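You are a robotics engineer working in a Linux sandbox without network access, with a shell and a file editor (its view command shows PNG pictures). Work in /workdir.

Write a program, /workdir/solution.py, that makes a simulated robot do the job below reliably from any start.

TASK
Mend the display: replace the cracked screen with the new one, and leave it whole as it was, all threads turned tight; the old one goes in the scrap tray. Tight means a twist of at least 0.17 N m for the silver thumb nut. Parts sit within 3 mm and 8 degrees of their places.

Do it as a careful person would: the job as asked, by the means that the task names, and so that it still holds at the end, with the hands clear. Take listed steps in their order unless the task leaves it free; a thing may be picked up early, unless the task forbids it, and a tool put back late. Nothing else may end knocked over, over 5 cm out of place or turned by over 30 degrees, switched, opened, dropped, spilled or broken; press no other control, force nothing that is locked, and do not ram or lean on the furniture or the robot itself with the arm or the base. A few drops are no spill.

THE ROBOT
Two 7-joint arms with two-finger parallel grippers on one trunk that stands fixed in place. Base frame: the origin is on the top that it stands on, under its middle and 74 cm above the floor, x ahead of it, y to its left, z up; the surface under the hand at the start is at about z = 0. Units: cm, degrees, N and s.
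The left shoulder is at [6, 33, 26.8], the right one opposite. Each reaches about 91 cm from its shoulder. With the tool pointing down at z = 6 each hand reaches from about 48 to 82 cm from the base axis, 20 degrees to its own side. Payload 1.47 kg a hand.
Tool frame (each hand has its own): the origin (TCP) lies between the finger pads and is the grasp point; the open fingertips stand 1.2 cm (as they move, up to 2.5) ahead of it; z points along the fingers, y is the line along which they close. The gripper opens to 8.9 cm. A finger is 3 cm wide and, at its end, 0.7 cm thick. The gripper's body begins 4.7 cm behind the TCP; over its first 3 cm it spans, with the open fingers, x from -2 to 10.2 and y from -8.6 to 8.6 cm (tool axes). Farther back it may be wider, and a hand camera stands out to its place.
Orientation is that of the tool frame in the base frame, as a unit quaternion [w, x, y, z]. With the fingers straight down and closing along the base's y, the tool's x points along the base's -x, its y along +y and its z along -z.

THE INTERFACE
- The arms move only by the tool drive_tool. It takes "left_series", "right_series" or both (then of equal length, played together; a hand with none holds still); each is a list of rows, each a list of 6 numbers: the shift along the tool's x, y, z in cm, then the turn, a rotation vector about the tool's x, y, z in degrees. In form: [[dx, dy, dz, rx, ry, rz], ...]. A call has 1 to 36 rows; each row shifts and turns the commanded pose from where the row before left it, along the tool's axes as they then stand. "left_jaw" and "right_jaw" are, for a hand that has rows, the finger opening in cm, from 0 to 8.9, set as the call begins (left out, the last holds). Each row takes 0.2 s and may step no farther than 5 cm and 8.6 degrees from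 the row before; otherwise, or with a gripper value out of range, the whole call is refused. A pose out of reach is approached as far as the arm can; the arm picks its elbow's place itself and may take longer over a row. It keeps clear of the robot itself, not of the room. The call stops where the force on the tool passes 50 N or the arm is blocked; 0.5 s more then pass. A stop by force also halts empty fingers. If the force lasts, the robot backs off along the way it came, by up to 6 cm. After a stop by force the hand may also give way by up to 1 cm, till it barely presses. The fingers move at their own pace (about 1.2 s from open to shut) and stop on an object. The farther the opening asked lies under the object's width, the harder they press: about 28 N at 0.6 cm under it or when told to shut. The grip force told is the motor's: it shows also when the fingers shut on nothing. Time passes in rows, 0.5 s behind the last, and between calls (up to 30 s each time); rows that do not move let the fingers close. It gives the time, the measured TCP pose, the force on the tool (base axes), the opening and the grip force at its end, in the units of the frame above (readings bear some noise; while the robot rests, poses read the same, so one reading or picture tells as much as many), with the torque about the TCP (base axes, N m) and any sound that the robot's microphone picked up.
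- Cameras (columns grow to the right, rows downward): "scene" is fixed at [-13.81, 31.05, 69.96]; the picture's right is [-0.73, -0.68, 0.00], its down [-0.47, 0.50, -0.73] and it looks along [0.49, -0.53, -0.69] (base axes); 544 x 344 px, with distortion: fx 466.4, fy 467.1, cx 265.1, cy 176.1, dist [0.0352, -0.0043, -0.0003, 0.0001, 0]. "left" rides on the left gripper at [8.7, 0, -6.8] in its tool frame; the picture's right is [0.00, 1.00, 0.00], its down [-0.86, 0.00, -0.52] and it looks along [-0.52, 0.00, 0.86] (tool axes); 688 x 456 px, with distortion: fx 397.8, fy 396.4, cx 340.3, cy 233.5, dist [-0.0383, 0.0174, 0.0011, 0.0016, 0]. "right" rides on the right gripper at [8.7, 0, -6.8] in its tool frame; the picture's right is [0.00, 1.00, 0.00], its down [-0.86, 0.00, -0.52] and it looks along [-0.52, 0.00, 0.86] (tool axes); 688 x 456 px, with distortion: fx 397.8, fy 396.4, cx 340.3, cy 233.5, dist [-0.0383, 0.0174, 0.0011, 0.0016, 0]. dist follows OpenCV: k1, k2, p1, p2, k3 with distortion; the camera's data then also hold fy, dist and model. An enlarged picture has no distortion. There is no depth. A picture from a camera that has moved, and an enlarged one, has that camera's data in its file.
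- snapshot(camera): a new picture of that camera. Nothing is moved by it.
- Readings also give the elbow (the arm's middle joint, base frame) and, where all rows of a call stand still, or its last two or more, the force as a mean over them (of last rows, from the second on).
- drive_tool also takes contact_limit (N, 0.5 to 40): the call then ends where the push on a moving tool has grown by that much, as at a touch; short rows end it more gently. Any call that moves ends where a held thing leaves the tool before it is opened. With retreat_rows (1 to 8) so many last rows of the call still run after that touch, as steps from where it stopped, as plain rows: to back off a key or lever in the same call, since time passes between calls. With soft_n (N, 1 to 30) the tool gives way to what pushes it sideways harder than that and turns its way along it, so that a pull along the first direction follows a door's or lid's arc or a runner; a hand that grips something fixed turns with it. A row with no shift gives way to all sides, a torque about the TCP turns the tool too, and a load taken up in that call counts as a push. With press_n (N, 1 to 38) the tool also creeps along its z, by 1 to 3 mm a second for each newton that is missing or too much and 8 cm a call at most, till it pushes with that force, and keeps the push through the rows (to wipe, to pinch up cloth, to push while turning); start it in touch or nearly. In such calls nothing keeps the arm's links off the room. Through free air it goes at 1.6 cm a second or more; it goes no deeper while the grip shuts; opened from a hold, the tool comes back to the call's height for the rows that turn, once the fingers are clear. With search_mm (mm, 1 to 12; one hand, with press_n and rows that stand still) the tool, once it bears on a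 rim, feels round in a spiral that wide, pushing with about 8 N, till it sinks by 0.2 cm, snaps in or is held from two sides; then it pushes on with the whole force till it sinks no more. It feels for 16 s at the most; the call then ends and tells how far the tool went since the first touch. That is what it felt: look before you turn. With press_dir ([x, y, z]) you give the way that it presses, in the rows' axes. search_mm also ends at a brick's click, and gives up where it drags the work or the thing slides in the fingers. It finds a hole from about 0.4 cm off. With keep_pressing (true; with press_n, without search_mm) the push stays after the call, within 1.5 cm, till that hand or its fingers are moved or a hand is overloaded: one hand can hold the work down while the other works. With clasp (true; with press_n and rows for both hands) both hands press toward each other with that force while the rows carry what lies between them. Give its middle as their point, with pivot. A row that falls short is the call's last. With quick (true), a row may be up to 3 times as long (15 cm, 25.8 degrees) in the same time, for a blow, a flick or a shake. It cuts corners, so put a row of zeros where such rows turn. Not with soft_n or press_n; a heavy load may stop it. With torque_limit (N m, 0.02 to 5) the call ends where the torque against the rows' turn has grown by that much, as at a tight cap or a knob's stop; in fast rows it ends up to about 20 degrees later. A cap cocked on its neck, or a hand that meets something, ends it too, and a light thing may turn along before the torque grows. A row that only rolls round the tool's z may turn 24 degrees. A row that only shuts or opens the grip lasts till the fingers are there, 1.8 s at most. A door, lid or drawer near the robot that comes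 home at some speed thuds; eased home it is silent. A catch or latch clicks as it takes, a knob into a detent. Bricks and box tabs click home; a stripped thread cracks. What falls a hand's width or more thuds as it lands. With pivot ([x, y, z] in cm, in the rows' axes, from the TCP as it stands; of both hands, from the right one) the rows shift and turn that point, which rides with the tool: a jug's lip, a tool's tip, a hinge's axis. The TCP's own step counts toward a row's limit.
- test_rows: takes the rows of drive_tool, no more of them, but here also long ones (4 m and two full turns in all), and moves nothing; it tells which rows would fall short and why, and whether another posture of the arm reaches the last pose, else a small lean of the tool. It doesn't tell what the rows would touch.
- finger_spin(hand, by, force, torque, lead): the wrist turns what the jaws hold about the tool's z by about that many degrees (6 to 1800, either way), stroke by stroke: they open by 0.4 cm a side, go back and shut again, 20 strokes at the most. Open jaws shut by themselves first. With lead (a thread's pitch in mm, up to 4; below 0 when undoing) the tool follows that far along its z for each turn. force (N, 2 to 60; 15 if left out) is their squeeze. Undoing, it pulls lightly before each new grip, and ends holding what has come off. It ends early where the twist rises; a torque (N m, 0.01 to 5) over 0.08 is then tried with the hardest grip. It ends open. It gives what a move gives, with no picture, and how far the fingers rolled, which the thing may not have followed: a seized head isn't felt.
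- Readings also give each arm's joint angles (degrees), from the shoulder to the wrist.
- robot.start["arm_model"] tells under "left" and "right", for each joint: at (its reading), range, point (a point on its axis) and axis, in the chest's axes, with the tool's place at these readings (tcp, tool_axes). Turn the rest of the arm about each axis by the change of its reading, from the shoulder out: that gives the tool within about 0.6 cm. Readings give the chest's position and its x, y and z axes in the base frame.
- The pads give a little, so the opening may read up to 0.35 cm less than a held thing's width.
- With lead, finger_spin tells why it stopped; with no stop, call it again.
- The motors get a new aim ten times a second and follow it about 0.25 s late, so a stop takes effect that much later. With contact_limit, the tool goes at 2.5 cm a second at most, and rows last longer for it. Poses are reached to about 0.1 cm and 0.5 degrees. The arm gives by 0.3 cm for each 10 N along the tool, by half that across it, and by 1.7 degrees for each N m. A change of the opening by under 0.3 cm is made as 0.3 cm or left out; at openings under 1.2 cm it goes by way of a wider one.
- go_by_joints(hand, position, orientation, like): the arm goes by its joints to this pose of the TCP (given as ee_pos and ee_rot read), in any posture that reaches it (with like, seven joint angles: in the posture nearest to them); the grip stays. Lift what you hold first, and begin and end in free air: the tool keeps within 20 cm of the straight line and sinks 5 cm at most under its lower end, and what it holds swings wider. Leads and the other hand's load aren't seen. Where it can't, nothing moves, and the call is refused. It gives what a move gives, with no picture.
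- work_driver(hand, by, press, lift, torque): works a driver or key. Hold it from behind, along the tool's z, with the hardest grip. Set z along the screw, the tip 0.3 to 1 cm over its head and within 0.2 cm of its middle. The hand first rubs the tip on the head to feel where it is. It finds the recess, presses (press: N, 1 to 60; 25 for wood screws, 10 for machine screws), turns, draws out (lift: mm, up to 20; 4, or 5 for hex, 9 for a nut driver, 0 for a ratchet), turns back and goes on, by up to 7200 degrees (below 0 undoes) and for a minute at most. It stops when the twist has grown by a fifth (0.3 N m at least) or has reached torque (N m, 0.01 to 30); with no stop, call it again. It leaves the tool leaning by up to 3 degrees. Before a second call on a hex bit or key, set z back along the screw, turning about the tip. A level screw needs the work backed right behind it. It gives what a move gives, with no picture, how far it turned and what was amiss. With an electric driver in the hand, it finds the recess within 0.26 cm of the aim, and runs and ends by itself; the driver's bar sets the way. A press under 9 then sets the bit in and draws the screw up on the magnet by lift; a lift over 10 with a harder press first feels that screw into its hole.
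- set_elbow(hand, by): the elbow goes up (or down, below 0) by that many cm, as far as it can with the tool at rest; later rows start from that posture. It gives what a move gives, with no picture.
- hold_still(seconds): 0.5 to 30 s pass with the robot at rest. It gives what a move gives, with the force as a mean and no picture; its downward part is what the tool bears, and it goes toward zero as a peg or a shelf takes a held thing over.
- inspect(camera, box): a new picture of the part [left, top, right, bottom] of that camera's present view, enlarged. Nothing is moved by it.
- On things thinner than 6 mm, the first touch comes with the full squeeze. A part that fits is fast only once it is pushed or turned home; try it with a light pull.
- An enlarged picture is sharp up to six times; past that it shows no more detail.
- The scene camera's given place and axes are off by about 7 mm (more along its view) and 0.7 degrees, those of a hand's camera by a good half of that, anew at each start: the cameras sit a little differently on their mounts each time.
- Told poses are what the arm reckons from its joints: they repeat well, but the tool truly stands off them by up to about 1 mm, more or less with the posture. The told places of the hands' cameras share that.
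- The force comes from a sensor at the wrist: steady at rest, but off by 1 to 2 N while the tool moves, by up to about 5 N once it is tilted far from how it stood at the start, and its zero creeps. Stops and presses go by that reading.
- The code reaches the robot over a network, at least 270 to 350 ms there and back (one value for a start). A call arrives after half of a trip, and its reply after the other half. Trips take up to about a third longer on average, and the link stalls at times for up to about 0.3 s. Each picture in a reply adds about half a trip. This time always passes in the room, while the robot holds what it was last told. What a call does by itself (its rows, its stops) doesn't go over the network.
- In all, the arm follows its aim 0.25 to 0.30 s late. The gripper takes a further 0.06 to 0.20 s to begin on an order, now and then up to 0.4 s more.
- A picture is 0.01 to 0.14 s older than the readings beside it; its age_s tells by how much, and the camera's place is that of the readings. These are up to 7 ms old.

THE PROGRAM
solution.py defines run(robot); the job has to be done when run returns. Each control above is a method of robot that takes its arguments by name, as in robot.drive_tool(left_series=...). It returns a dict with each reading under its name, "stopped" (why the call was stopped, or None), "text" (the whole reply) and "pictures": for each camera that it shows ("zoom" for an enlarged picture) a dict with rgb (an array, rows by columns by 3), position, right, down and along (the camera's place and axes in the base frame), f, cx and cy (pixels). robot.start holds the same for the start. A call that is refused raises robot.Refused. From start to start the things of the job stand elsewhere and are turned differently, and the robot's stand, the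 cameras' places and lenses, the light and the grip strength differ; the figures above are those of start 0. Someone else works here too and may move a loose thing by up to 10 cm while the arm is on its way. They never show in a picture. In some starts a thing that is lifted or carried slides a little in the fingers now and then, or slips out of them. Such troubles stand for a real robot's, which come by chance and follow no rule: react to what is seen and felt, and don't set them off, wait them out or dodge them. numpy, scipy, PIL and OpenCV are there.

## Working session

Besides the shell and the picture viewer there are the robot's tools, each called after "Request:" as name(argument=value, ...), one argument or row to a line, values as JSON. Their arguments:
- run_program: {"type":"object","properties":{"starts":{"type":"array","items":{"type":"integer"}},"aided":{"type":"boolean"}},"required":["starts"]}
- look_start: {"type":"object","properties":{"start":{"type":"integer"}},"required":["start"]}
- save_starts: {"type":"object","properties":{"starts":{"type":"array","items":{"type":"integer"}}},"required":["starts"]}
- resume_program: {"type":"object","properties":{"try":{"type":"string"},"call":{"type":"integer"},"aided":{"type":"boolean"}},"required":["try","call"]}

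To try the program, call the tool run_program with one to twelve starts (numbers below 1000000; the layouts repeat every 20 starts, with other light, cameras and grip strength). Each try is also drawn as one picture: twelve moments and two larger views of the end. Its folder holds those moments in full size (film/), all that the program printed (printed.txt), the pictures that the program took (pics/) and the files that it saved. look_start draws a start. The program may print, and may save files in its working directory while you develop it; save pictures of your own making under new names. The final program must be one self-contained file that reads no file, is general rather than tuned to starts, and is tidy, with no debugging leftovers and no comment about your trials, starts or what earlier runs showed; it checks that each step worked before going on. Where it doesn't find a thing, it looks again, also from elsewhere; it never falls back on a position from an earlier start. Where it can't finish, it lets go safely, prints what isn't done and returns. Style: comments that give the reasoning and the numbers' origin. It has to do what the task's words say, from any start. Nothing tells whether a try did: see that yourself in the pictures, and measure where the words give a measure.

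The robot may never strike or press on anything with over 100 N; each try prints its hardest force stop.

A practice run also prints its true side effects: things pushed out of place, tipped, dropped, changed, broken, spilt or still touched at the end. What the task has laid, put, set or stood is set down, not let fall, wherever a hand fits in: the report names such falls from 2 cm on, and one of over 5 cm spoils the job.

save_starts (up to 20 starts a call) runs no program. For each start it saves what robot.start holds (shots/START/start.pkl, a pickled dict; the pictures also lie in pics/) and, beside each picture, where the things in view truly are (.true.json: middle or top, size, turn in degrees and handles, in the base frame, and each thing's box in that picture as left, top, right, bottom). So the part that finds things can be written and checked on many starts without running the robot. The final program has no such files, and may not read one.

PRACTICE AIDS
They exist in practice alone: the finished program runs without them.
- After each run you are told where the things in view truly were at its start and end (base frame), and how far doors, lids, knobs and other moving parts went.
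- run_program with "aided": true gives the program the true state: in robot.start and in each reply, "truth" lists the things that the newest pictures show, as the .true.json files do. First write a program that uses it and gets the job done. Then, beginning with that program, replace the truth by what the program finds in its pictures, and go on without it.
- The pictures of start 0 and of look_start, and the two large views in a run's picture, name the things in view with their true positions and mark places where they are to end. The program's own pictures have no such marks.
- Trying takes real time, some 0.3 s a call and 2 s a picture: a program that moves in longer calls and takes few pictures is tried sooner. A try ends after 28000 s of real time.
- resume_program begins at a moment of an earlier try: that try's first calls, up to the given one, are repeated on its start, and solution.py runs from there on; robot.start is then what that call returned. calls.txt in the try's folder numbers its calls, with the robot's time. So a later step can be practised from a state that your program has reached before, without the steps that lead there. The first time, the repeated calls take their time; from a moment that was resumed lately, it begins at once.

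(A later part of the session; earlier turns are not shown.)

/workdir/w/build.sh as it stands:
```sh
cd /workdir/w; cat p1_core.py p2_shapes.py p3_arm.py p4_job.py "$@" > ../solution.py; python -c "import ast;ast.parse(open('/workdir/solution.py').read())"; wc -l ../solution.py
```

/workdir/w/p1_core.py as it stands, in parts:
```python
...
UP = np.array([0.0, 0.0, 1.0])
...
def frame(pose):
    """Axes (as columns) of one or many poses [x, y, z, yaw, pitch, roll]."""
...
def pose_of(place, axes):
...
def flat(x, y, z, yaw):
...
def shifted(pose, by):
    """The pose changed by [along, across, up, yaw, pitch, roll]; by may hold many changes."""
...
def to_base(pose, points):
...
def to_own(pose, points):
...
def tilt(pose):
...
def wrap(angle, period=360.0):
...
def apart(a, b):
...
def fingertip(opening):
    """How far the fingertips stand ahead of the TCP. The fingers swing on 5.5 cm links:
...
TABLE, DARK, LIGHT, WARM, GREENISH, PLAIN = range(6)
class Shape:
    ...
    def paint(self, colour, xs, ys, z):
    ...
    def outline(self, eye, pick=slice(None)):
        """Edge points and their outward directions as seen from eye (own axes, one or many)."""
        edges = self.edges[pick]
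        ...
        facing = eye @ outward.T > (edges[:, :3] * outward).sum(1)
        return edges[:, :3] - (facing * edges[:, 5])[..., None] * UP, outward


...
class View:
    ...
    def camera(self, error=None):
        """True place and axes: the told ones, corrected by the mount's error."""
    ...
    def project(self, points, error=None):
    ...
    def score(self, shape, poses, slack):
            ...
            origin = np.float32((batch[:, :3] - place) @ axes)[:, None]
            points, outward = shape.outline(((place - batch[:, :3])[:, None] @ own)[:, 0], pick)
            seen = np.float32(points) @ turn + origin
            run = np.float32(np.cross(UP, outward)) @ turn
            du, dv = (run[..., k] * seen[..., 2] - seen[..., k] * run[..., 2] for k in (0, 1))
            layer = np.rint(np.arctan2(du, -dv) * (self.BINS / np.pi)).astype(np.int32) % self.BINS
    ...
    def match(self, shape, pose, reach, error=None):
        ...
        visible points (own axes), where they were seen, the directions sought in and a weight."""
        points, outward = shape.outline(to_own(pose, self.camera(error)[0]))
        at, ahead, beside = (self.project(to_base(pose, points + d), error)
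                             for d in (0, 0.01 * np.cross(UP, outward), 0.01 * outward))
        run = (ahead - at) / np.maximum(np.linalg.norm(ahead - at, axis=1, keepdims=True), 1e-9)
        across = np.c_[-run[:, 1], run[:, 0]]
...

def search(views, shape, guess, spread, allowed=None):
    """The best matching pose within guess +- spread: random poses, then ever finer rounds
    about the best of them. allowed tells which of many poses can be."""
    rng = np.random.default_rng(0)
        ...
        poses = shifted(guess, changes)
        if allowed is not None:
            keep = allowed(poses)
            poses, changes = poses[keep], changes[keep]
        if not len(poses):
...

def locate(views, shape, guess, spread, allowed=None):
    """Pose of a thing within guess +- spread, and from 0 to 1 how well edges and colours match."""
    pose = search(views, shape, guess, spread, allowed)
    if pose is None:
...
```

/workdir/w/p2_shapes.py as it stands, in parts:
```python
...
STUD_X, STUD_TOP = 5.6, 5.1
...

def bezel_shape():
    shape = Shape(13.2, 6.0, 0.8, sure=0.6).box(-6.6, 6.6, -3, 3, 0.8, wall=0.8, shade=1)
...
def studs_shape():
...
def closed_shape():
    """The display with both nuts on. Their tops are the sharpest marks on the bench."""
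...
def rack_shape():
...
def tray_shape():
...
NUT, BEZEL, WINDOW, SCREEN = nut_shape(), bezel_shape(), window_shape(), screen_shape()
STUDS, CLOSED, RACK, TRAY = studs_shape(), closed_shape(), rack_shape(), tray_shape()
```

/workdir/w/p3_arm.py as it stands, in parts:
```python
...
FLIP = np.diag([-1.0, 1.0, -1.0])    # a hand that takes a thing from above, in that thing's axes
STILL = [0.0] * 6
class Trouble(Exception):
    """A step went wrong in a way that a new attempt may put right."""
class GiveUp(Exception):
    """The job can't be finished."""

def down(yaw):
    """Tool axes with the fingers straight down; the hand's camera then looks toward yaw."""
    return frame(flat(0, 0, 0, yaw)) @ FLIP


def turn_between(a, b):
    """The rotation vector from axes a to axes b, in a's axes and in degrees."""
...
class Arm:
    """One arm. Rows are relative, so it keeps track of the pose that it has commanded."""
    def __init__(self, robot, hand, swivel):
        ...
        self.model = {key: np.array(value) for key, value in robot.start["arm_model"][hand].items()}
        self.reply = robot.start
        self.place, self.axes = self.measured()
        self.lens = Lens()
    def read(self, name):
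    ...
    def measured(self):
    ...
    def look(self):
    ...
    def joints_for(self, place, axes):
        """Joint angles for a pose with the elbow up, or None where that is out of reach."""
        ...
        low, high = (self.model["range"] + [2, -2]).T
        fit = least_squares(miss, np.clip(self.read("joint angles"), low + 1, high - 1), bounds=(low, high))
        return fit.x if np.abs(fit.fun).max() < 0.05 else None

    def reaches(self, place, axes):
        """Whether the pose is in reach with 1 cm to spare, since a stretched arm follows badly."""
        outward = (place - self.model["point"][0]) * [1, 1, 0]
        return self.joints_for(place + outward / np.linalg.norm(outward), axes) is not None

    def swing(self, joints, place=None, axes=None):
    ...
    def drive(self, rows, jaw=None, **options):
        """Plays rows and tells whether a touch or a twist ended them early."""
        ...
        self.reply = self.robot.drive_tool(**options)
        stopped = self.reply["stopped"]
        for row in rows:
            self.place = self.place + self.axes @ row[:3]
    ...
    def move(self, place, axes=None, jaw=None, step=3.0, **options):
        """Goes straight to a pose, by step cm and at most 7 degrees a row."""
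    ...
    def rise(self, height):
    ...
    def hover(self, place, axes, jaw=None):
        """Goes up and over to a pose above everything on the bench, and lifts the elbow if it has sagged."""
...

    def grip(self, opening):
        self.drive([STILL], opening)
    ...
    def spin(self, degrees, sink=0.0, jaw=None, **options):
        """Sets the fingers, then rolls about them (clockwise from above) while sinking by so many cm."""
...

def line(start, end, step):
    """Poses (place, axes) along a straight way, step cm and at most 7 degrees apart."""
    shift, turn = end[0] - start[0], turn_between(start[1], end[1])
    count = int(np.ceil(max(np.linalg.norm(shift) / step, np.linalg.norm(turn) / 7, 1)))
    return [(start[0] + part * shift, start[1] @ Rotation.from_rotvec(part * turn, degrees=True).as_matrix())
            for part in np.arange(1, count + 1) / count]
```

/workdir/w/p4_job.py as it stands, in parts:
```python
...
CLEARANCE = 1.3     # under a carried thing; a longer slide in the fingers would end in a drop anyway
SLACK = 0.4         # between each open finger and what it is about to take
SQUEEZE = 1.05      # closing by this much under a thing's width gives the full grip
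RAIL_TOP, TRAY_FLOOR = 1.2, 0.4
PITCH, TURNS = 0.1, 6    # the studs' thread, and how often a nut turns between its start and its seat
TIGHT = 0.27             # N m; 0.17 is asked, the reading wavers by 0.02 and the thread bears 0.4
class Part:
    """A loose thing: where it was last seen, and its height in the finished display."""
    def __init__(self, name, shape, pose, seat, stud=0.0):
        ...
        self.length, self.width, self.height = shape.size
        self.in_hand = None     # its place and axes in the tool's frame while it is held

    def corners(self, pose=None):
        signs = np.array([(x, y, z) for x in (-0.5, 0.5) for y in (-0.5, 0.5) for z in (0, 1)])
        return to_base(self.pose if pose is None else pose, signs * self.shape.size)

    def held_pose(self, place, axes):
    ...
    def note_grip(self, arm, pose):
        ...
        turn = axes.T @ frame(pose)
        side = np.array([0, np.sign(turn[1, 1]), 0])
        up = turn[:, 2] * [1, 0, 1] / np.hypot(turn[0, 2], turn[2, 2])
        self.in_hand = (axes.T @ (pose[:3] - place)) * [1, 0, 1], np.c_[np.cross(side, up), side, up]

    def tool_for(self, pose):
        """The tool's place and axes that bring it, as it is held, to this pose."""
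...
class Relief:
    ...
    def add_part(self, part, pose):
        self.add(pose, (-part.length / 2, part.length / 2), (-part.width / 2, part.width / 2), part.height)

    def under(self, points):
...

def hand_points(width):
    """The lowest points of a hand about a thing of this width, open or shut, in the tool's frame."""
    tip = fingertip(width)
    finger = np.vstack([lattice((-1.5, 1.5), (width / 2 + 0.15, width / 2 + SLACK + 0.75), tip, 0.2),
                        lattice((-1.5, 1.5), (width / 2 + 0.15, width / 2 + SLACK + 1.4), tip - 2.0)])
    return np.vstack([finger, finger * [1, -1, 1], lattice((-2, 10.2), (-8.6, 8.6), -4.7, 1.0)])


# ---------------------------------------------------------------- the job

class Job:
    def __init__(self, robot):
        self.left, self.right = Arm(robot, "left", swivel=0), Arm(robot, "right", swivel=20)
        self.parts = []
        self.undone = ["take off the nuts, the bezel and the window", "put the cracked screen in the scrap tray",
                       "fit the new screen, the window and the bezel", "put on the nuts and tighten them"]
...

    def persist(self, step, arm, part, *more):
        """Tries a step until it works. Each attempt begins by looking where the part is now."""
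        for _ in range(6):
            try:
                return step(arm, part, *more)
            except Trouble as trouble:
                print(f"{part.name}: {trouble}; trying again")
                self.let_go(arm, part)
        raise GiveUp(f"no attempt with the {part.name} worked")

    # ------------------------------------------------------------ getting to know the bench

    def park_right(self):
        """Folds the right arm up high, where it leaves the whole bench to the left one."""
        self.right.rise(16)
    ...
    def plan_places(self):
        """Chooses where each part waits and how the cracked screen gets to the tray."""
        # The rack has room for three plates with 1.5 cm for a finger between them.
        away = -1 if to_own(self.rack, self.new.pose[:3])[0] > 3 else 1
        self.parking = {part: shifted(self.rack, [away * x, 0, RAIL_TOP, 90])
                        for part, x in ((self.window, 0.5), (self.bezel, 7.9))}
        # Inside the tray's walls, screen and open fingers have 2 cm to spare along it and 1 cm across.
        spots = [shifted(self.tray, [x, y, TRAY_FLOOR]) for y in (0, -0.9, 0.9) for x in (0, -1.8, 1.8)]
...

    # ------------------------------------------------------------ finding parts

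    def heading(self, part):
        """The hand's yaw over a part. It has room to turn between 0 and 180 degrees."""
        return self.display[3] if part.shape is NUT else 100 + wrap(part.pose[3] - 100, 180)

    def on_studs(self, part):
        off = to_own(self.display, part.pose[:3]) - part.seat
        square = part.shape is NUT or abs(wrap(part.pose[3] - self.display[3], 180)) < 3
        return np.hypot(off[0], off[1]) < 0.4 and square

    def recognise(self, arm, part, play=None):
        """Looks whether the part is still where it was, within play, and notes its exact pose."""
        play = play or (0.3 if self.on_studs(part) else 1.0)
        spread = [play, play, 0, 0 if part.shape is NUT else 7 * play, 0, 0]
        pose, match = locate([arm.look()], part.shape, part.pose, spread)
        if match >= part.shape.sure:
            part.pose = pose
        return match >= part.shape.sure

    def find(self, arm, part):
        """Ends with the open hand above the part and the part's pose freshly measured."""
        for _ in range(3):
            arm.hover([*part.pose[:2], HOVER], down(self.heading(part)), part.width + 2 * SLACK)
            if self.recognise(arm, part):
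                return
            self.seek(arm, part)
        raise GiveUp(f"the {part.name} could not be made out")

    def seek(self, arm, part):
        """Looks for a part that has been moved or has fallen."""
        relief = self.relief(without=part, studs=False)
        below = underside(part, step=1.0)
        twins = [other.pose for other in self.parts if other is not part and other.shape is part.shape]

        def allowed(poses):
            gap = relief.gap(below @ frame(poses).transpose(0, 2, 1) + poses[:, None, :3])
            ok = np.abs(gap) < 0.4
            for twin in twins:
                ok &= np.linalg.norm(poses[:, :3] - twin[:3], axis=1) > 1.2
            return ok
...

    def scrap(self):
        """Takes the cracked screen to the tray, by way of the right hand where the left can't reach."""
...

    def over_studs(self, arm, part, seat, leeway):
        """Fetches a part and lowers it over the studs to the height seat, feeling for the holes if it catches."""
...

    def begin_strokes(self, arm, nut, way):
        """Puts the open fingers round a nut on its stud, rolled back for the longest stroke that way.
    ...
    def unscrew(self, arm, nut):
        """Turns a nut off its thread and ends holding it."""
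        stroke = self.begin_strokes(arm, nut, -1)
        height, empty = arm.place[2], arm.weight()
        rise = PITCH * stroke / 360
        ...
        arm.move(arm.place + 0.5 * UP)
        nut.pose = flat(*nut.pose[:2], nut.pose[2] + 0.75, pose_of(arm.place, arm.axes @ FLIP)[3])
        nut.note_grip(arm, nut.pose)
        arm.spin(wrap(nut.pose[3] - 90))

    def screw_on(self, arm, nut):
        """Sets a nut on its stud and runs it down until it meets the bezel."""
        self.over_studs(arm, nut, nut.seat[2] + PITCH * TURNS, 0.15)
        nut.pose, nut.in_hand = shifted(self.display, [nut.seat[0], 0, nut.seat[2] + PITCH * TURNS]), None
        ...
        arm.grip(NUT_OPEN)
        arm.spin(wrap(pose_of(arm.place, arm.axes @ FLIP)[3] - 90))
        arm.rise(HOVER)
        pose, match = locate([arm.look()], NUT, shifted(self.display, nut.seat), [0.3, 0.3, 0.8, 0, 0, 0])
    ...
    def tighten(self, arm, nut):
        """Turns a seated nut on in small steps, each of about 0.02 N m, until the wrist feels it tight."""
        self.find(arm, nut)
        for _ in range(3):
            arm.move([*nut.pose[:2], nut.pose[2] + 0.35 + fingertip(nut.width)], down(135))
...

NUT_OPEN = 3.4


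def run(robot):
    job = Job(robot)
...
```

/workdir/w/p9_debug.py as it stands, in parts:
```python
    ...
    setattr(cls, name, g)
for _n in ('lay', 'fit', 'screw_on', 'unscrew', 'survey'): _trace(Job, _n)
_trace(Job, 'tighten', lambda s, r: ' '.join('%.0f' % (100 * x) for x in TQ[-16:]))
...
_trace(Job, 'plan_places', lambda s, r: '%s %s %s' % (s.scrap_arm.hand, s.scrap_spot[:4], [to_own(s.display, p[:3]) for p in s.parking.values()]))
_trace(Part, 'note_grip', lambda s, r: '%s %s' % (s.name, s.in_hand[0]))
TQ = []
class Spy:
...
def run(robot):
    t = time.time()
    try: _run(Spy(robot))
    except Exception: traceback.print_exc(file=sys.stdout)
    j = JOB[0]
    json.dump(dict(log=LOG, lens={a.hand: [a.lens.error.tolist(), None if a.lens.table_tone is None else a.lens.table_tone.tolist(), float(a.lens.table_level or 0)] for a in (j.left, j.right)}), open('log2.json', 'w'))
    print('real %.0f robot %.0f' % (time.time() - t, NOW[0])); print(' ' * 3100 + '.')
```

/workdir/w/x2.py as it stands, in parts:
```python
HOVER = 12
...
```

Request:
resume_program(
  try="020_start0",
  call=19,
)

```text
start 0: the program ran to its end; ended at 66 s after 27 calls; force stops 0; side effects: none; picture: runs/025_start0/film.png
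truly, at the start (base frame, cm): new screen middle [25.5, 5.5, 1.6], turned -87.0 degrees; clear cover window middle [28.0, -14.0, 3.2], turned -90.0 degrees; black front bezel middle [28.0, -14.0, 3.8], turned -90.0 degrees; silver thumb nut middle [28.0, -8.4, 4.9], turned -90.0 degrees; silver thumb nut middle [28.0, -19.6, 4.9], turned -90.0 degrees; cracked screen middle [28.0, -14.0, 2.6], turned -90.0 degrees; scrap tray top [31.5, -34.0, 0.4], turned -90.0 degrees; scrap tray middle [31.5, -34.0, 1.1], turned -90.0 degrees; panel back case middle [28.0, -14.0, 2.9], turned -90.0 degrees; display leaflet middle [59.6, -19.3, 13.3], turned -95.0 degrees; yellow die spring middle [35.5, 22.5, 1.9], turned -90.0 degrees; black stop cap middle [41.5, 22.5, 0.9], turned -90.0 degrees; black stop cap middle [41.5, 29.0, 0.9], turned -90.0 degrees
truly, at the end (base frame, cm): new screen middle [25.5, 5.5, 1.6], turned -87.0 degrees; clear cover window middle [28.0, -14.0, 3.2], turned -90.0 degrees; black front bezel middle [28.0, -14.0, 3.8], turned -90.0 degrees; silver thumb nut middle [28.0, -8.4, 4.9], turned -90.0 degrees; silver thumb nut middle [28.0, -19.6, 4.9], turned -90.0 degrees; cracked screen middle [28.0, -14.0, 2.6], turned -90.0 degrees; panel back case middle [28.0, -14.0, 2.9], turned -90.0 degrees; scrap tray middle [31.5, -34.0, 1.1], turned -90.0 degrees; pilot punch middle [28.9, 20.6, 1.8], turned -90.0 degrees; display leaflet middle [59.6, -19.3, 13.3], turned -95.0 degrees
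row 17: the arm would meet the robot's body; short by 0.0 cm and 14.0 degrees; another p"), (-90, ', 15, 16, 17 (row 14: joint 7 at its end (1 is at the shoulder); short by 0.0 cm and 5.0 d')]
     0 [-30, -15, 15, 30, 45]     45 [-30, -15, 15, 30, 45, 60]     90 [-15, 15, 30, 45, 60]     135 [-15, 15, 30, 45, 60]     180 [-30, -15, 15, 30, 45, 60]     225 [-30, -15, 15, 30, 45]     270 [-30]
36 -24 [ 61.1  39.1   1.7  76.1  -1.   64.8 -27.4] [(315, ' (row 17: joint 7 at its end (1 is at the shoulder); short by 0.0 cm and 5.0 degrees; anot'), (-90, ', 15, 16, 17 (row 14: joint 7 at its end (1 is at the shoulder); short by 0.0 cm and 16.0 ')]
     0 [-30, -15, 15, 30]     45 [-30, -15, 15, 30, 45, 60]     90 [-15, 15, 30, 45, 60]     135 [-15, 15, 30, 45, 60]     180 [-30, -15, 15, 30, 45, 60]     225 [-30, -15, 15, 30]     270 [-30]
31 -30 [ 66.9  47.7   2.6  61.4  -2.1  70.8 -20.7] [(315, ' (row 17: joint 7 at its end (1 is at the shoulder); short by 0.0 cm and 16.0 degrees; ano'), (-90, ', 15, 16, 17 (row 14: joint 7 at its end (1 is at the shoulder); short by 0.0 cm and 15.0 ')]
     0 [-30, -15, 15]     45 [-15, 15, 30, 45, 60]     90 [15, 30, 45, 60]     135 [15, 30, 45, 60]     180 [-15, 15, 30, 45, 60]     225 [-30, -15, 15]     270 [-30]
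20 5 [ 64.7 -23.9  -1.4 155.7  -0.5  48.1 -26.3] [None, (-105, ', 16, 17 (row 15: joint 7 at its end (1 is at the shoulder); short by 0.0 cm and 6.0 degre')]
     0 [-30, -15, 15, 30, 45, 60]     45 [-30, -15, 15, 30, 45, 60]     90 [-30, -15, 15, 30, 45]     135 [-30, -15, 15, 30, 45, 60]     180 [-30, -15, 15, 30, 45, 60]     225 [-30, -15, 15, 30, 45, 60]     270 [-15]
40 5 [ 53.7   1.5 -14.3 130.9   0.7  47.9 -51.1] [None, (-75, ', 14, 15, 16, 17 (row 13: joint 7 at its end (1 is at the shoulder); short by 0.0 cm and 5')]
     0 [-30, -15, 15, 30, 45, 60]     45 [-30, -15, 15, 30, 45, 60]     90 [-30, -15, 15, 30, 45, 60]     135 [-30, -15, 15, 30, 45, 60]     180 [-30, -15, 15, 30, 45, 60]     225 [-30, -15, 15, 30, 45, 60]     270 [-30, -15]
16 -14 [ 71.4   8.3   6.7 122.2  -1.2  49.5 -11.2] [(300, ", 17 (row 16: the arm would meet the robot's body; short by 0.0 cm and 4.0 degrees; anothe"), (-120, ', 17 (row 16: joint 7 at its end (1 is at the shoulder); short by 0.0 cm and 14.0 degrees;')]
     0 [-30, -15, 15, 30, 45, 60]     45 [-30, -15, 15, 30, 45, 60]     90 [-30, -15, 15, 30, 45, 60]     135 [-30, -15, 15, 30, 45, 60]     180 [-30, -15, 15, 30, 45, 60]     225 [-30, -15, 15, 30, 45, 60]     270 [-30]
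```

```bash
cd /workdir/w && head -1 ../runs/025_start0/printed.txt && python - <<'E'
import re
s=open('p1_core.py').read()
def rep(a,b,n=1):
    global s
    assert s.count(a)==n,(a,s.count(a)); s=s.replace(a,b)
rep('''        """Edge points and their outward directions as seen from eye (own axes, one or many)."""''','''        """Edge points and the directions of their edges as seen from eye (own axes, one or many)."""''')
rep('''        return edges[:, :3] - (facing * edges[:, 5])[..., None] * UP, outward
''','''        return edges[:, :3] - (facing * edges[:, 5])[..., None] * UP, np.cross(UP, outward)
''')
rep('''            points, outward = shape.outline(((place - batch[:, :3])[:, None] @ own)[:, 0], pick)
            seen = np.float32(points) @ turn + origin
            run = np.float32(np.cross(UP, outward)) @ turn
''','''            points, run = shape.outline(((place - batch[:, :3])[:, None] @ own)[:, 0], pick)
            seen, run = np.float32(points) @ turn + origin, np.float32(run) @ turn
''')
rep('''        points, outward = shape.outline(to_own(pose, self.camera(error)[0]))
        at, ahead, beside = (self.project(to_base(pose, points + d), error)
                             for d in (0, 0.01 * np.cross(UP, outward), 0.01 * outward))
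''','''        points, run = shape.outline(to_own(pose, self.camera(error)[0]))
        at, ahead, beside = (self.project(to_base(pose, points + 0.01 * d), error) for d in (0, run, np.cross(run, UP)))
''')
rep('''def search(views, shape, guess, spread, allowed=None):
    """The best matching pose within guess +- spread: random poses, then ever finer rounds
    about the best of them. allowed tells which of many poses can be."""''','''def search(views, shape, guess, spread, settle=None):
    """The best matching pose within guess +- spread: random poses, then ever finer rounds about
    the best of them. settle gives many poses their heights and tells which of them can be."""''')
rep('''        if allowed is not None:
            keep = allowed(poses)
''','''        if settle is not None:
            poses[:, 2], keep = settle(poses)
''')
rep('''def locate(views, shape, guess, spread, allowed=None):''','''def locate(views, shape, guess, spread, settle=None):''')
rep('''    pose = search(views, shape, guess, spread, allowed)''','''    pose = search(views, shape, guess, spread, settle)''')
open('p1_core.py','w').write(s)

s=open('p2_shapes.py').read()
rep('''def bezel_shape():''','''class TumbledNut(Shape):
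    """The nut from any side: a head of 2.4 by 1.0 on a hub of 1.4 by 0.5. It is nearly round,
    so its outline turns with the eye and changes only with the eye's height."""

    def __init__(self):
        super().__init__(2.32, 2.32, 1.5, sure=0.7)

        def arc(radius, z, span, count):
            turn = np.radians(np.linspace(-span, span, count))
            return [(radius * c, radius * s, z, -s, c, 0) for c, s in zip(np.cos(turn), np.sin(turn))]

        def flanks(radius, *heights):
            return [(0.07 * radius, side * radius, z, 0, 0, 1) for side in (-1, 1) for z in heights]

        head, hub = flanks(1.18, 0.7, 0.85, 1.0, 1.15, 1.3), flanks(0.7, 0.12, 0.25, 0.38)
        above = arc(1.18, 1.5, 172, 24) + arc(0.32, 1.5, 160, 9) + arc(1.18, 0.5, 75, 12) + head
        below = arc(1.18, 0.5, 130, 17) + arc(0.32, 0, 160, 9) + arc(1.18, 1.5, 75, 12) + head
        outlines = below + arc(0.7, 0, 167, 14) + hub, above + arc(0.7, 0, 70, 7) + hub, above
        self.outlines = np.array([np.resize(outline, (68, 6)) for outline in outlines])
        self.edges = np.zeros((68, 7))
        self.paint(LIGHT, (-0.55, 0.55), (-0.55, 0.55), 1.0)

    def outline(self, eye, pick=slice(None)):
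        # From more than 25 degrees above, the head hides the hub.
        band = np.digitize(np.degrees(np.arctan2(eye[..., 2] - 1.0, np.hypot(eye[..., 0], eye[..., 1]))), [0, 25])
        toward = np.degrees(np.arctan2(eye[..., 1], eye[..., 0]))[..., None] * [0, 0, 0, 1, 0, 0]
        edges, turn = self.outlines[band][..., pick, :], frame(toward).swapaxes(-1, -2)
        return edges[..., :3] @ turn, edges[..., 3:] @ turn


def bezel_shape():''')
rep('''STUDS, CLOSED, RACK, TRAY = studs_shape(), closed_shape(), rack_shape(), tray_shape()''','''STUDS, CLOSED, RACK, TRAY = studs_shape(), closed_shape(), rack_shape(), tray_shape()
TUMBLED_NUT = TumbledNut()''')
open('p2_shapes.py','w').write(s)

s=open('p3_arm.py').read()
rep('''def down(yaw):
    """Tool axes with the fingers straight down; the hand's camera then looks toward yaw."""
    return frame(flat(0, 0, 0, yaw)) @ FLIP
''','''def down(yaw, lean=0.0):
    """Tool axes with the fingers down and the hand's camera looking toward yaw; lean lifts the camera's side."""
    return frame(np.array([0, 0, 0, yaw, lean, 0])) @ FLIP


def heading(axes):
    """The yaw of tool axes. The wrist turns from -60 to 300 degrees, and not across that seam."""
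    return 120 + wrap(np.degrees(np.arctan2(-axes[0, 1], axes[1, 1])) - 120)
''')
rep('''        fit = least_squares(miss, np.clip(self.read("joint angles"), low + 1, high - 1), bounds=(low, high))
''','''        guess = self.read("joint angles")
        guess[6] = guess[0] + heading(axes) - 180    # the first and last joints both turn about the vertical
        fit = least_squares(miss, np.clip(guess, low + 1, high - 1), bounds=(low, high))
''')
rep('''        outward = (place - self.model["point"][0]) * [1, 1, 0]
        return self.joints_for(place + outward / np.linalg.norm(outward), axes) is not None
''','''        return self.joints_for(place + self.outward(place), axes) is not None

    def outward(self, place):
        away = (place - self.model["point"][0]) * [1, 1, 0]
        return away / np.linalg.norm(away)
''')
rep('''    def grip(self, opening):''','''    def look_round(self, point, height, yaws):
        """Views of a point from several sides, from as near to it as the arm reaches."""
        views = []
        for axes in map(down, yaws):
            # The camera looks 31 degrees ahead, so from high up it stands back to keep the point in the middle.
            place = np.array([*point[:2], height]) + axes[:, 0] * 0.5 * (height - HOVER)
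            places = [at for at in (place - back * self.outward(place) for back in (0, 3, 6, 9)) if self.reaches(at, axes)]
            try:
                if places:
                    self.hover(places[0], axes, 8.9)
                    views.append(self.look())
            except Trouble:
                continue
        return views

    def grip(self, opening):''')
a=s.index('def line(')
s=s[:a]+'''def line(start, end, step):
    """Poses (place, axes) along a straight way, step cm and at most 7 degrees apart."""
    shift, yaw = end[0] - start[0], heading(end[1]) - heading(start[1])
    lean = turn_between(frame(flat(0, 0, 0, yaw)) @ start[1], end[1])
    count = int(np.ceil(max(np.linalg.norm(shift) / step, (abs(yaw) + np.linalg.norm(lean)) / 7, 1)))
    return [(start[0] + part * shift,
             frame(flat(0, 0, 0, part * yaw)) @ start[1] @ Rotation.from_rotvec(part * lean, degrees=True).as_matrix())
            for part in np.arange(1, count + 1) / count]
'''
open('p3_arm.py','w').write(s)
E
python - <<'E'
import sys
exec(open('/workdir/w/p1_core.py').read()); exec(open('/workdir/w/p2_shapes.py').read()); exec(open('/workdir/w/p3_arm.py').read())
np.set_printoptions(precision=2,suppress=True)
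print(down(90,45)[:,0], down(90,45)[:,2], (down(90)@Rotation.from_rotvec([0,45,0],degrees=True).as_matrix())[:,0], heading(down(280,30)), heading(down(-30)))
print(TUMBLED_NUT.outline(np.array([3.,4,5]))[0].shape, TUMBLED_NUT.outline(np.ones((5,3)),np.arange(10))[1].shape)
E
```

```text
[[-175.0, 175.0], [-116.0, 118.0], [-175.0, 175.0], [-3.0, 181.0], [-175.0, 175.0], [-95.0, 178.0], [-175.0, 175.0]]
[-0.   -0.71  0.71] [-0.   -0.71 -0.71] [-0.   -0.71  0.71] 280.0 -30.0
(68, 3) (5, 10, 3)
```

```bash
cd /workdir/w && cp p4_job.py p4_old.py && python - <<'E'
s=open('p4_job.py').read()
def rep(a,b,n=1):
    global s
    assert s.count(a)==n,(a,s.count(a)); s=s.replace(a,b)
def cut(a,b,new):
    global s
    i=s.index(a); j=s.index(b,i); s=s[:i]+new+s[j:]
rep('''SLACK = 0.4         # between each open finger and what it is about to take
''','''SLACK = 0.35        # between each open finger and what it is about to take
NUT_OPEN = 3.4      # lets the fingers swing round a nut's corners
''')
rep('''        self.in_hand = None     # its place and axes in the tool's frame while it is held

    def corners(self, pose=None):
        signs = np.array([(x, y, z) for x in (-0.5, 0.5) for y in (-0.5, 0.5) for z in (0, 1)])
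        return to_base(self.pose if pose is None else pose, signs * self.shape.size)
''','''        self.is_nut = shape is NUT
        self.rim = 1.0 if self.is_nut else self.height    # how tall the sides are that the fingers hold
        self.in_hand = None     # its place and axes in the tool's frame while it is held
        self.just_sought = False

    def hull(self):
        """The points on which it may rest."""
        if not self.is_nut:
            return underside(self, step=0.7)
        turn = np.radians(np.arange(0, 360, 30))
        return np.array([(radius * np.cos(a), radius * np.sin(a), z)
                         for radius, z in ((0.7, 0), (1.16, 0.5), (1.16, 1.5)) for a in turn])
''')
rep('''        side = np.array([0, np.sign(turn[1, 1]), 0])
''','''        side = np.array([0, 1 if self.is_nut or turn[1, 1] > 0 else -1, 0])
''')
rep('''    def tool_for(self, pose):''','''    def held_turned(self):
        return bool(self.in_hand[1][1, 1] < 0)

    def tool_for(self, pose):''')
rep('''        self.add(pose, (-part.length / 2, part.length / 2), (-part.width / 2, part.width / 2), part.height)
''','''        x, y = part.length / 2, part.width / 2
        if part.shape is not BEZEL:
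            return self.add(pose, (-x, x), (-y, y), part.height)
        for side in (-1, 1):
            self.add(pose, sorted((3.2 * side, x * side)), (-y, y), part.height)
            self.add(pose, (-x, x), sorted((2.3 * side, y * side)), part.height)
''')
cut('def hand_points(width):','# ---------------------------------------------------------------- the job','''def hand_points(width):
    """Points on a hand about a thing of this width, open or shut, in the tool's frame.
    A finger is 0.7 thick at its end and nearly twice that a little higher up."""
    finger = np.vstack([lattice((-1.5, 1.5), (width / 2 + 0.15, width / 2 + SLACK + thickness), fingertip(width) - up, 0.2)
                        for up, thickness in ((0, 0.75), (0.8, 1.3))])
    body = [lattice((back, 10.2), (-8.6, 8.6), z, 1.0) for back, z in ((-2, -4.7), (-5, -10))]
    return np.vstack([finger, finger * [1, -1, 1], *body])


def slant(axis):
    """Degrees between an axis and the vertical."""
    return np.degrees(np.arccos(np.clip(axis[2], -1, 1)))


''')
rep('''        self.parts = []
''','''        self.parts, self.attempt = [], 0
''')
cut('    def persist(self','    # ------------------------------------------------------------ getting to know','''    def persist(self, step, arm, part, *more):
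        """Tries a step until it works. After a trouble it frees the hand and seeks the part anew."""
        for self.attempt in range(12):
            try:
                if self.attempt:
                    self.let_go(arm, part)
                    self.seek(arm, part)
                return step(arm, part, *more)
            except Trouble as trouble:
                print(f"{part.name}: {trouble}; trying again")
                self.busy = arm, part
        raise GiveUp(f"no attempt with the {part.name} worked")

''')
rep('''        # The rack has room for three plates with 1.5 cm for a finger between them.
''','''        # The rack has room for three plates with 1.9 cm for an open finger between them.
''')
rep('''((self.window, 0.5), (self.bezel, 7.9))}
''','''((self.window, 0.9), (self.bezel, 8.6))}
        self.parking[self.new] = shifted(self.rack, [away * -6.5, 0, RAIL_TOP, 90])
''')
cut('    # ------------------------------------------------------------ finding parts','    def scrap(self):','''    # ------------------------------------------------------------ finding parts

    def on_studs(self, part):
        off = to_own(self.display, part.pose[:3]) - part.seat
        square = part.is_nut or abs(wrap(part.pose[3] - self.display[3], 180)) < 3
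        return np.hypot(off[0], off[1]) < 0.45 and square and tilt(part.pose) == 0

    def recognise(self, arm, part):
        """Looks whether a level part is still about where it was, and notes its exact pose."""
        play = 0.3 if self.on_studs(part) else 1.0
        pose, match = locate([arm.look()], part.shape, part.pose, [play, play, 0, 0 if part.is_nut else 7 * play, 0, 0])
        if match >= part.shape.sure:
            part.pose = pose
        return match >= part.shape.sure

    def check_unmoved(self, arm, part):
        """A leaning part, or one that was just seen from several sides, gains nothing from one more picture."""
        if tilt(part.pose) == 0 and not self.recognise(arm, part) and not part.just_sought:
            raise Trouble("it is not where it was")

    def confirm(self, arm, part, goal):
        """Sees that a part lies at goal: from above or, where that leaves a doubt, from several sides."""
        part.pose = flat(*part.pose[:2], goal[2], part.pose[3])
        if not self.recognise(arm, part):
            self.seek(arm, part)
        if apart(part.pose, goal) > 1.5 or abs(part.pose[2] - goal[2]) > 0.25 or tilt(part.pose) > 0:
            raise Trouble("it does not lie where it was put")

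    def settler(self, part):
        """For search: lets poses of the part sink onto the bench, and tells which would stay so,
        being borne on every side of the middle. A stud may bear a plate or go through it."""
        bench, with_studs, hull = self.relief(part, studs=False), self.relief(part), np.float32(part.hull())
        twins = [other.pose for other in self.parts if other is not part and other.shape is part.shape]

        def settle(poses):
            heights, stay = [], []
            for batch in np.array_split(poses, len(poses) // 1000 + 1):
                lean, turn = (np.float32(frame(batch * keep).swapaxes(1, 2)) for keep in ([0] * 4 + [1, 1], [1] * 4 + [0, 0]))
                leaning = hull @ lean
                points = leaning @ turn + np.float32(batch[:, None, :3] * [1, 1, 0])
                heights.append(-bench.gap(points))
                borne = points[..., 2] + heights[-1][:, None] - with_studs.under(points) < 0.6
                off = leaning - leaning.mean(1, keepdims=True)
                stay.append(np.all([(borne & (side * off[..., k] > -0.3)).any(1) for k in (0, 1) for side in (-1, 1)], 0))
            alone = [np.hypot(*(poses[:, :2] - twin[:2]).T) > 1.5 for twin in twins]
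            return np.concatenate(heights), np.all([np.concatenate(stay), *alone], 0)

        return settle

    def whereabouts(self, part, wide):
        """Where a lost part may be, as (guess, spread, settle) for search: level and up to 12 cm off,
        leaning on something near where it fell, or hanging on the studs."""
        last, settle = flat(*part.pose[:4]), self.settler(part)
        hanging = (STUD_TOP - part.seat[2]) / 2
        on_studs = shifted(self.display, np.add(part.seat, [0, 0, hanging]))
        if part.is_nut:
            return [(last, [12, 12, 0, 0, 0, 0], settle), (on_studs, [0.3, 0.3, hanging, 0, 0, 0], None),
                    (last + [0, 0, 0, 0, 0, 90], [12 if wide else 7] * 2 + [0, 180, 0, 90], settle)]
        any_yaw = 180 if part.shape is SCREEN else 90
        on_studs[3] = last[3] - wrap(last[3] - self.display[3], 180)
        return [(last, [12, 12, 0, any_yaw, 0, 0], settle), (on_studs, [2, 2, hanging + 0.2, 20, 8, 12], None),
                (last, [10, 10, 0, any_yaw, 35, 60] if wide else [6, 6, 0, 35, 35, 60], settle)]

    def look_round(self, arm, point, height):
        """Views from three sides. Ahead of the display the hand keeps its back to the robot, for the leaflet's sake."""
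        ahead = arm is self.left and point[0] > self.display[0] + 6
        return arm.look_round(point, height, (90, 35, -20) if ahead else (90, 145, 200))

    def seek(self, arm, part):
        """Finds a part that has been moved or has fallen, however it lies."""
        shape = TUMBLED_NUT if part.is_nut else part.shape
        close = [0.6, 0.6, 0.6, 40, 25, 25] if part.is_nut else [0.6, 0.6, 0.6, 5, 5, 10]
        for height in (18, 24, 15):
            views = self.look_round(arm, part.pose, height)
            if not views:
                continue
            found = [locate(views, shape, *place) for place in self.whereabouts(part, wide=height != 18)]
            for pose, match in sorted(found, key=lambda result: -result[1])[:2]:
                views = self.look_round(arm, pose, HOVER) if match >= shape.sure - 0.15 else []
                pose, match = locate(views, shape, pose, close) if views else (pose, 0)
                if match >= shape.sure:
                    part.pose, part.just_sought = self.levelled(part, pose), True
                    return
        raise GiveUp(f"the {part.name} was not found")

    def levelled(self, part, pose):
        """A pose that is level within the camera's error is taken as level, and as resting on what is under it."""
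        if tilt(pose) > (12 if part.is_nut else 2):
            return pose
        pose = flat(*pose[:3], self.display[3] if part.is_nut else pose[3])
        floor = self.settler(part)(pose[None])[0][0]
        pose[2] = floor if abs(pose[2] - floor) < 0.2 else pose[2]
        return pose

    def find_studs(self, arm, opening=7.0):
        """Measures the studs anew: the case has 1 mm of play in its jig and a hole has as little."""
        arm.hover([*self.display[:2], HOVER], down(self.display[3]), opening)
        for _ in range(2):
            pose, match = locate([arm.look()], STUDS, self.display, [0.25, 0.25, 0, 2, 0, 0])
            if match >= STUDS.sure:
                self.display = pose
                return

    # ------------------------------------------------------------ taking, carrying and setting down

    def overhang(self, points):
        """How far the hand reaches toward the leaflet, which stands behind the work and leans away from it."""
        return max(0.0, (points[:, 0] - 0.6 * points[:, 2]).max() - self.display[0] - 14)

    def attitudes(self, part):
        """The tool axes with which a part can be gripped, each with a cost."""
        if not part.is_nut:
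            ways = [frame(part.pose) @ down(turn) for turn in (0, 180)]
            return [(abs(heading(axes) - 110) / 200, axes) for axes in ways]
        if tilt(part.pose) == 0:
            return [(abs(turn) / 200, down(self.display[3] + turn)) for turn in range(-120, 180, 15)]
        # The fingers must close across a fallen nut's axis; the cost is the slant that it will be left with.
        axis = frame(part.pose)[:, 2]
        toward = np.degrees(np.arctan2(axis[1], axis[0]))
        yaws = range(-30, 270, 30) if slant(axis) > 168 else (toward, toward + 180)
        ways = [(lean, down(yaw, lean)) for yaw in yaws for lean in LEANS]
        return [(max(min(slant(down(0, later) @ axes.T @ axis) for later in LEANS), 10) / 15 + abs(lean) / 100, axes)
                for lean, axes in ways]

    def plan_grip(self, arm, part, goal):
        """The best grip (place, axes) that leaves the hand 1 mm clear of all around, there and at goal,
        or None. A deep grip outlasts a slide in the fingers, and one at the middle hangs level."""
        relief, hand = self.relief(without=part), hand_points(part.width)
        middle = to_base(part.pose, [0, 0, part.height - part.rim / 2])
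        stations = (0, -0.5, 0.5, -0.9, 0.9) if part.is_nut else (0, -1.5, 1.5, -3, 3, -4.5, 4.5)
        overlaps = np.arange(1.35, 0.54, -0.1) if part.is_nut else np.arange(part.rim + 0.65, 0.24, -0.05)
        chance = np.random.default_rng(self.attempt)    # so that a grip that has failed is not tried for ever
        options = []
        for cost, axes in self.attitudes(part):
            for along in stations:
                for overlap in overlaps:
                    place = middle + axes @ [along, 0, overlap - part.rim / 2 - fingertip(part.width)]
                    points = place + hand @ axes.T
                    if (all(relief.gap(points - back * axes[:, 2]) > 0.09 for back in (0, 1, 2, 4))
                            and (part.is_nut or relief.gap(to_base(goal, to_own(part.pose, points))) > 0.14)):
                        luck = 0.15 * max(self.attempt - 2, 0) * chance.random()
                        options.append((cost + 0.15 * abs(along) - overlap + self.overhang(points) + luck, place, axes))
                        break
        options.sort(key=lambda option: option[0])
        return next(((place, axes) for _, place, axes in options if arm.reaches(place, axes)), None)

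    def take(self, arm, part, goal):
        """Grips a part so that it can be set down at goal. One that lies badly is first put right."""
        opening, loose = part.width + 2 * SLACK, not self.on_studs(part)
        if part.is_nut and not loose:
            return self.unscrew(arm, part)
        if not loose:
            # The studs show more sharply than a plate on them does.
            self.find_studs(arm, opening)
            part.pose = flat(*self.display[:2], part.pose[2], part.pose[3] - wrap(part.pose[3] - self.display[3], 180))
        grip = self.plan_grip(arm, part, goal)
        if grip is None:
            self.push(arm, part)
            raise Trouble("there was no room for the fingers")
        place, axes = to_own(part.pose, grip[0]), frame(part.pose).T @ grip[1]

        def approach(back):
            return to_base(part.pose, place - back * axes[:, 2]), frame(part.pose) @ axes

        if loose:
            arm.hover([*approach(5)[0][:2], HOVER], down(heading(grip[1])), opening)
            self.check_unmoved(arm, part)
        arm.follow(line((arm.place, arm.axes), approach(5), 3) + line(approach(5), approach(2), 1.5))
        if loose:
            self.check_unmoved(arm, part)
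            arm.move(*approach(2))
        part.just_sought = False
        if arm.move(*approach(0), step=0.5, contact_limit=6):
            raise Trouble("the fingers met something")
        arm.grip(part.width - SQUEEZE)
        if abs(arm.opening() - part.width) > 0.25:
            raise Trouble("the fingers did not close on it")
        part.note_grip(arm, part.pose)
        if part.is_nut and tilt(part.pose) > 0:
            self.stand_up(arm, part)
            raise Trouble("it had fallen over")

    def stand_up(self, arm, nut):
        """Sets a fallen nut down with the hand leaning so as to leave it as upright as can be. From under
        38 degrees it falls onto its hub; one that was upside down comes to lie on its side first."""
        axis = nut.in_hand[1][:, 2]
        head, spot = nut.in_hand[0] + axis, self.parking[nut]
        nut.in_hand = head + [0, 0, 1.3], FLIP    # it travels like a ball under the upright hand
        self.carry(arm, nut, spot)
        relief, hand = self.relief(without=nut), hand_points(nut.width)
        options = []
        for axes in (down(yaw, lean) for yaw in range(0, 241, 20) for lean in LEANS):
            place = spot[:3] + 2.2 * UP - axes @ head
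            points = place + hand @ axes.T
            if relief.gap(points) > 0.2 and relief.gap(points[points[:, 2] > 3]) > 1.5:
                options.append((slant(axes @ axis) + 10 * self.overhang(points) + abs(heading(axes) - 110) / 50, place, axes))
        options.sort(key=lambda option: option[0])
        place, axes = next(((place, axes) for _, place, axes in options if arm.reaches(place, axes)), (arm.place, arm.axes))
        arm.rise(place[2] + 3)
        arm.move(place + 3 * UP, axes)
        arm.move(place, step=1.0)
        arm.move(place - 2 * UP, step=0.15, contact_limit=2.5)
        self.release(arm, nut)

    def push(self, arm, part):
        raise GiveUp("PUSH")

    def carry(self, arm, part, goal):
        """Lifts the part and brings it over goal, no higher than the way needs: should it slip,
        it falls the least. It passes the studs lengthwise, so that it would not roll off them."""
        relief, below = self.relief(without=part), underside(part, margin=1.0)
        start = part.held_pose(arm.place, arm.axes)
        lift = CLEARANCE
        if tilt(start) > 2:
            # A leaning part goes straight up, off any stud, before it is turned level.
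            arm.move(arm.place + max(0.5 - relief.gap(to_base(start, below)), CLEARANCE) * UP, step=0.5)
            start, lift = part.held_pose(arm.place, arm.axes), 0
        stops = [start, goal]
        for here, there in ((start, goal), (goal, start)):
            along = to_own(self.display, there[:3])[0]
            if not part.is_nut and apart(here, self.display) < 1 and abs(along) > 13:
                stops.insert(1, flat(*shifted(self.display, [13 * np.sign(along)])[:3], here[3]))
        tools = [part.tool_for(flat(*stop[:2], 0, stop[3])) for stop in stops]
        way = tools[:1] + [pose for a, b in zip(tools, tools[1:]) for pose in line(a, b, 2.0)]
        need = np.array([relief.under(to_base(part.held_pose(*pose), below)).max() + CLEARANCE for pose in way])
        need[0] = max(need[0], start[2] + lift)
        # Each height holds for a row before and after it, since rows cut corners; slopes are 1.5 cm a row.
        rows_off = np.abs(np.arange(len(way))[:, None] - np.arange(len(way)))
        heights = (need - 1.5 * np.maximum(rows_off - 1, 0)).max(1)
        way = [(place + height * UP, axes) for (place, axes), height in zip(way, heights)]
        arm.move(*way[0], step=0.5)
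        arm.follow(way[1:])
        if arm.opening() < part.width - 0.4:
            raise Trouble("it is no longer in the fingers")

    def lower(self, arm, part, goal, step):
        """Lowers the part until it touches, and gives how far above goal the hand has stayed.
        That is more than nothing if the part has caught, or has slid down in the fingers."""
        height = part.tool_for(goal)[0][2]
        arm.move([*arm.place[:2], height - 0.4], step=step, contact_limit=2.5)
        return arm.place[2] - height

    def set_down(self, arm, part, goal):
        # Either way round will do, so the hand ends with the goal's own heading.
        goal = shifted(goal, [0, 0, 0, 180 * part.held_turned()])
        self.carry(arm, part, goal)
        self.lower(arm, part, goal, 0.12)
        self.release(arm, part)

    def release(self, arm, part):
        if part.in_hand is not None:
            part.pose, part.in_hand = part.held_pose(*arm.measured()), None
        arm.grip(max(arm.opening(), part.width + 2 * SLACK))
        if slant(-arm.axes[:, 2]) > 3:
            arm.move(arm.place - 4 * arm.axes[:, 2])
        arm.rise(HOVER)

    def let_go(self, arm, part):
        """Frees the hand after a trouble. A part that is still held goes to its waiting place or, failing that, the table."""
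        if part.in_hand is None or arm.opening() < part.width - 0.4:
            return self.release(arm, part)
        spot = self.parking.get(part)
        if spot is None or apart(arm.place, spot) < 2:
            spot = self.bare_spot(part, self.relief(without=part), [0, -10], arm)
        self.set_down(arm, part, spot)

    def lay(self, arm, part, goal):
        """Moves a part to a resting place and sees that it lies there."""
        self.take(arm, part, goal)
        self.set_down(arm, part, goal)
        self.confirm(arm, part, goal)

''')
cut('    def over_studs(self','    def begin_strokes(','''    def over_studs(self, arm, part, seat):
        """Fetches a part and lowers it over the studs to the height seat, feeling for the holes if it catches."""
        self.find_studs(arm)
        self.take(arm, part, shifted(self.display, [part.seat[0], 0, seat]))
        # The new screen's slot has to meet the plug as the cracked one's did; the rest fits either way round.
        turned = self.slot_turned if part is self.new else part.held_turned()
        goal = shifted(self.display, [part.seat[0], 0, seat, 180 * turned])
        self.carry(arm, part, goal)
        # A nut that misses its stud stays only 0.26 higher; a plate that misses stays 1.7 or more higher.
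        step, leeway = (0.06, 0.12) if part.is_nut else (0.15, 0.25)
        if self.lower(arm, part, goal, step) < leeway:
            return goal
        for _ in range(2):
            arm.drive([STILL] * 3, press_n=4, search_mm=3)
            sank = "it sank" in (arm.ended or "")
            if self.lower(arm, part, goal, step) < (CLEARANCE if sank or not part.is_nut else leeway):
                return goal
        raise Trouble("it does not go over the studs")

    def fit(self, arm, part):
        goal = self.over_studs(arm, part, part.seat[2])
        self.release(arm, part)
        self.confirm(arm, part, goal)
        if not self.on_studs(part):
            raise Trouble("it does not lie in its seat")

''')
rep('''        """Turns a nut off its thread and ends holding it."""
''','''        """Turns a nut off its thread and ends holding it."""
        self.find_nut(arm, nut)
''')
rep('''    def begin_strokes(self, arm, nut, way):''','''    def find_nut(self, arm, nut):
        arm.hover([*nut.pose[:2], HOVER], down(self.display[3]), NUT_OPEN)
        self.check_unmoved(arm, nut)
        nut.just_sought = False

    def begin_strokes(self, arm, nut, way):''')
rep('''        nut.pose = flat(*nut.pose[:2], nut.pose[2] + 0.75, pose_of(arm.place, arm.axes @ FLIP)[3])
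        nut.note_grip(arm, nut.pose)
        arm.spin(wrap(nut.pose[3] - 90))
''','''        nut.pose[2] += 0.75
        nut.note_grip(arm, nut.pose)
        arm.spin(heading(arm.axes) - self.display[3])
''')
rep('''nut.seat[2] + PITCH * TURNS, 0.15)''','''nut.seat[2] + PITCH * TURNS)''')
rep('''        arm.spin(wrap(pose_of(arm.place, arm.axes @ FLIP)[3] - 90))
''','''        arm.spin(heading(arm.axes) - self.display[3])
''')
rep('''        self.find(arm, nut)
''','''        self.find_nut(arm, nut)
''')
rep('''NUT_OPEN = 3.4


def run''','''def run''')
rep('''RAIL_TOP, TRAY_FLOOR = 1.2, 0.4
''','''LEANS = (-30, -15, 0, 15, 30, 45)    # beyond these the hand's body would meet the table
RAIL_TOP, TRAY_FLOOR = 1.2, 0.4
''')
open('p4_job.py','w').write(s)

s=open('p3_arm.py').read()
rep('''        stopped = self.reply["stopped"]
''','''        stopped = self.ended = self.reply["stopped"]
''')
rep('''        self.reply = robot.start
''','''        self.reply, self.ended = robot.start, None    # the last readings, and why the last rows ended early
''')
open('p3_arm.py','w').write(s)

s=open('p9_debug.py').read()
rep('''_trace(Part, 'note_grip', lambda s, r: '%s %s' % (s.name, s.in_hand[0]))
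''','''_ng = Part.note_grip
def ng(s, arm, pose):
    _ng(s, arm, pose); print('  t%.0f c%d grip %s %s h%.0f F%s w%.2f' % (NOW[0], CALLS[0], s.name, s.in_hand[0], heading(arm.axes), arm.read('wrist_force'), arm.opening()))
Part.note_grip = ng
def true_of(part):
    key = {'first nut': 'nut', 'second nut': 'nut', 'new screen': 'new', 'cracked screen': 'cracked'}.get(part.name, part.name)
    c = [t for t in TRUTH[0] or [] if key in t['name'] and 'centre' in t and 'punch' not in t['name']]
    mid = to_base(part.pose, [0, 0, part.height / 2])
    c.sort(key=lambda t: apart(t['centre'], mid))
    return 'EST %s yaw %.0f tilt %.0f' % (mid, part.pose[3], tilt(part.pose)) + (' TRUE %s yaw %s tilt %s' % (c[0]['centre'], c[0]['yaw'], c[0].get('tilt')) if c else '')
_seek = Job.seek
def seek(s, arm, part):
    import copy
    STATES.append(dict(view=len(LOG), call=CALLS[0], part=part.name, hand=arm.hand, poses={p.name: p.pose.tolist() for p in s.parts}, **{k: getattr(s, k).tolist() for k in ('display', 'jig', 'rack', 'tray')}))
    try: _seek(s, arm, part)
    finally: print('  t%.0f c%d SOUGHT %s %s' % (NOW[0], CALLS[0], part.name, true_of(part)))
Job.seek = seek
STATES = []
RNG = [None]; DROPS = [0]
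_carry, _follow = Job.carry, Arm.follow
def carry(s, arm, part, goal):
    rng = RNG[0]
    if DROPS[0] < MAX_DROPS and rng.random() < DROP.get(part.name.split()[-1], 0):
        n = [0]; in_lift = rng.random() < 0.15
        def follow(self, poses, jaw=None, **o):
            mine = sys._getframe(1).f_code.co_name == 'carry'
            if mine or in_lift:
                k = rng.uniform(0.15, len(poses)); i = int(k); poses = [(self.place, self.axes)] + list(poses)
                end = poses[i][0] + (k - i) * (poses[i + 1][0] - poses[i][0]), poses[i][1]
                _follow(self, poses[1:i + 1] + [end]); DROPS[0] += 1
                ahead = poses[i + 1][0] - poses[i][0]
                try: _follow(self, [(end[0] + 0.7 * j * ahead * [1, 1, 0], end[1]) for j in (1, 2)], part.width + 1.2)
                except Trouble: pass
                print('  DROPPED', part.name, 'at', part.held_pose(*end)); arm.grip(part.width - SQUEEZE)
                raise Trouble('dropped on purpose')
            return _follow(self, poses, jaw, **o)
        Arm.follow = follow
    try: _carry(s, arm, part, goal)
    finally: Arm.follow = _follow
Job.carry = carry
''')
rep('''    try: _run(Spy(robot))''','''    RNG[0] = np.random.default_rng([SEED, int(np.asarray(robot.start['pictures']['scene']['rgb']).sum())])
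    try: _run(Spy(robot))''')
rep('''json.dump(dict(log=LOG,''','''json.dump(dict(log=LOG, states=STATES,''')
rep('''('lay', 'fit', 'screw_on', 'unscrew', 'survey')''','''('lay', 'fit', 'screw_on', 'unscrew', 'survey', 'stand_up', 'push')''')
open('p9_debug.py','w').write(s)
E
cat > build.sh <<'E'
# usage: sh build.sh            -> final ;  sh build.sh "SEED=1; MAX_DROPS=0; DROP={}" -> dev
cd /workdir/w; cat p1_core.py p2_shapes.py p3_arm.py p4_job.py > ../solution.py
if [ -n "$1" ]; then cat p9_debug.py >> ../solution.py; echo "$1" >> ../solution.py; fi
python -c "import ast;ast.parse(open('/workdir/solution.py').read())"; python -m pyflakes ../solution.py 2>/dev/null | head; wc -l ../solution.py
E
sh build.sh "SEED=1; MAX_DROPS=0; DROP={}"
```

```text
1466 ../solution.py
```

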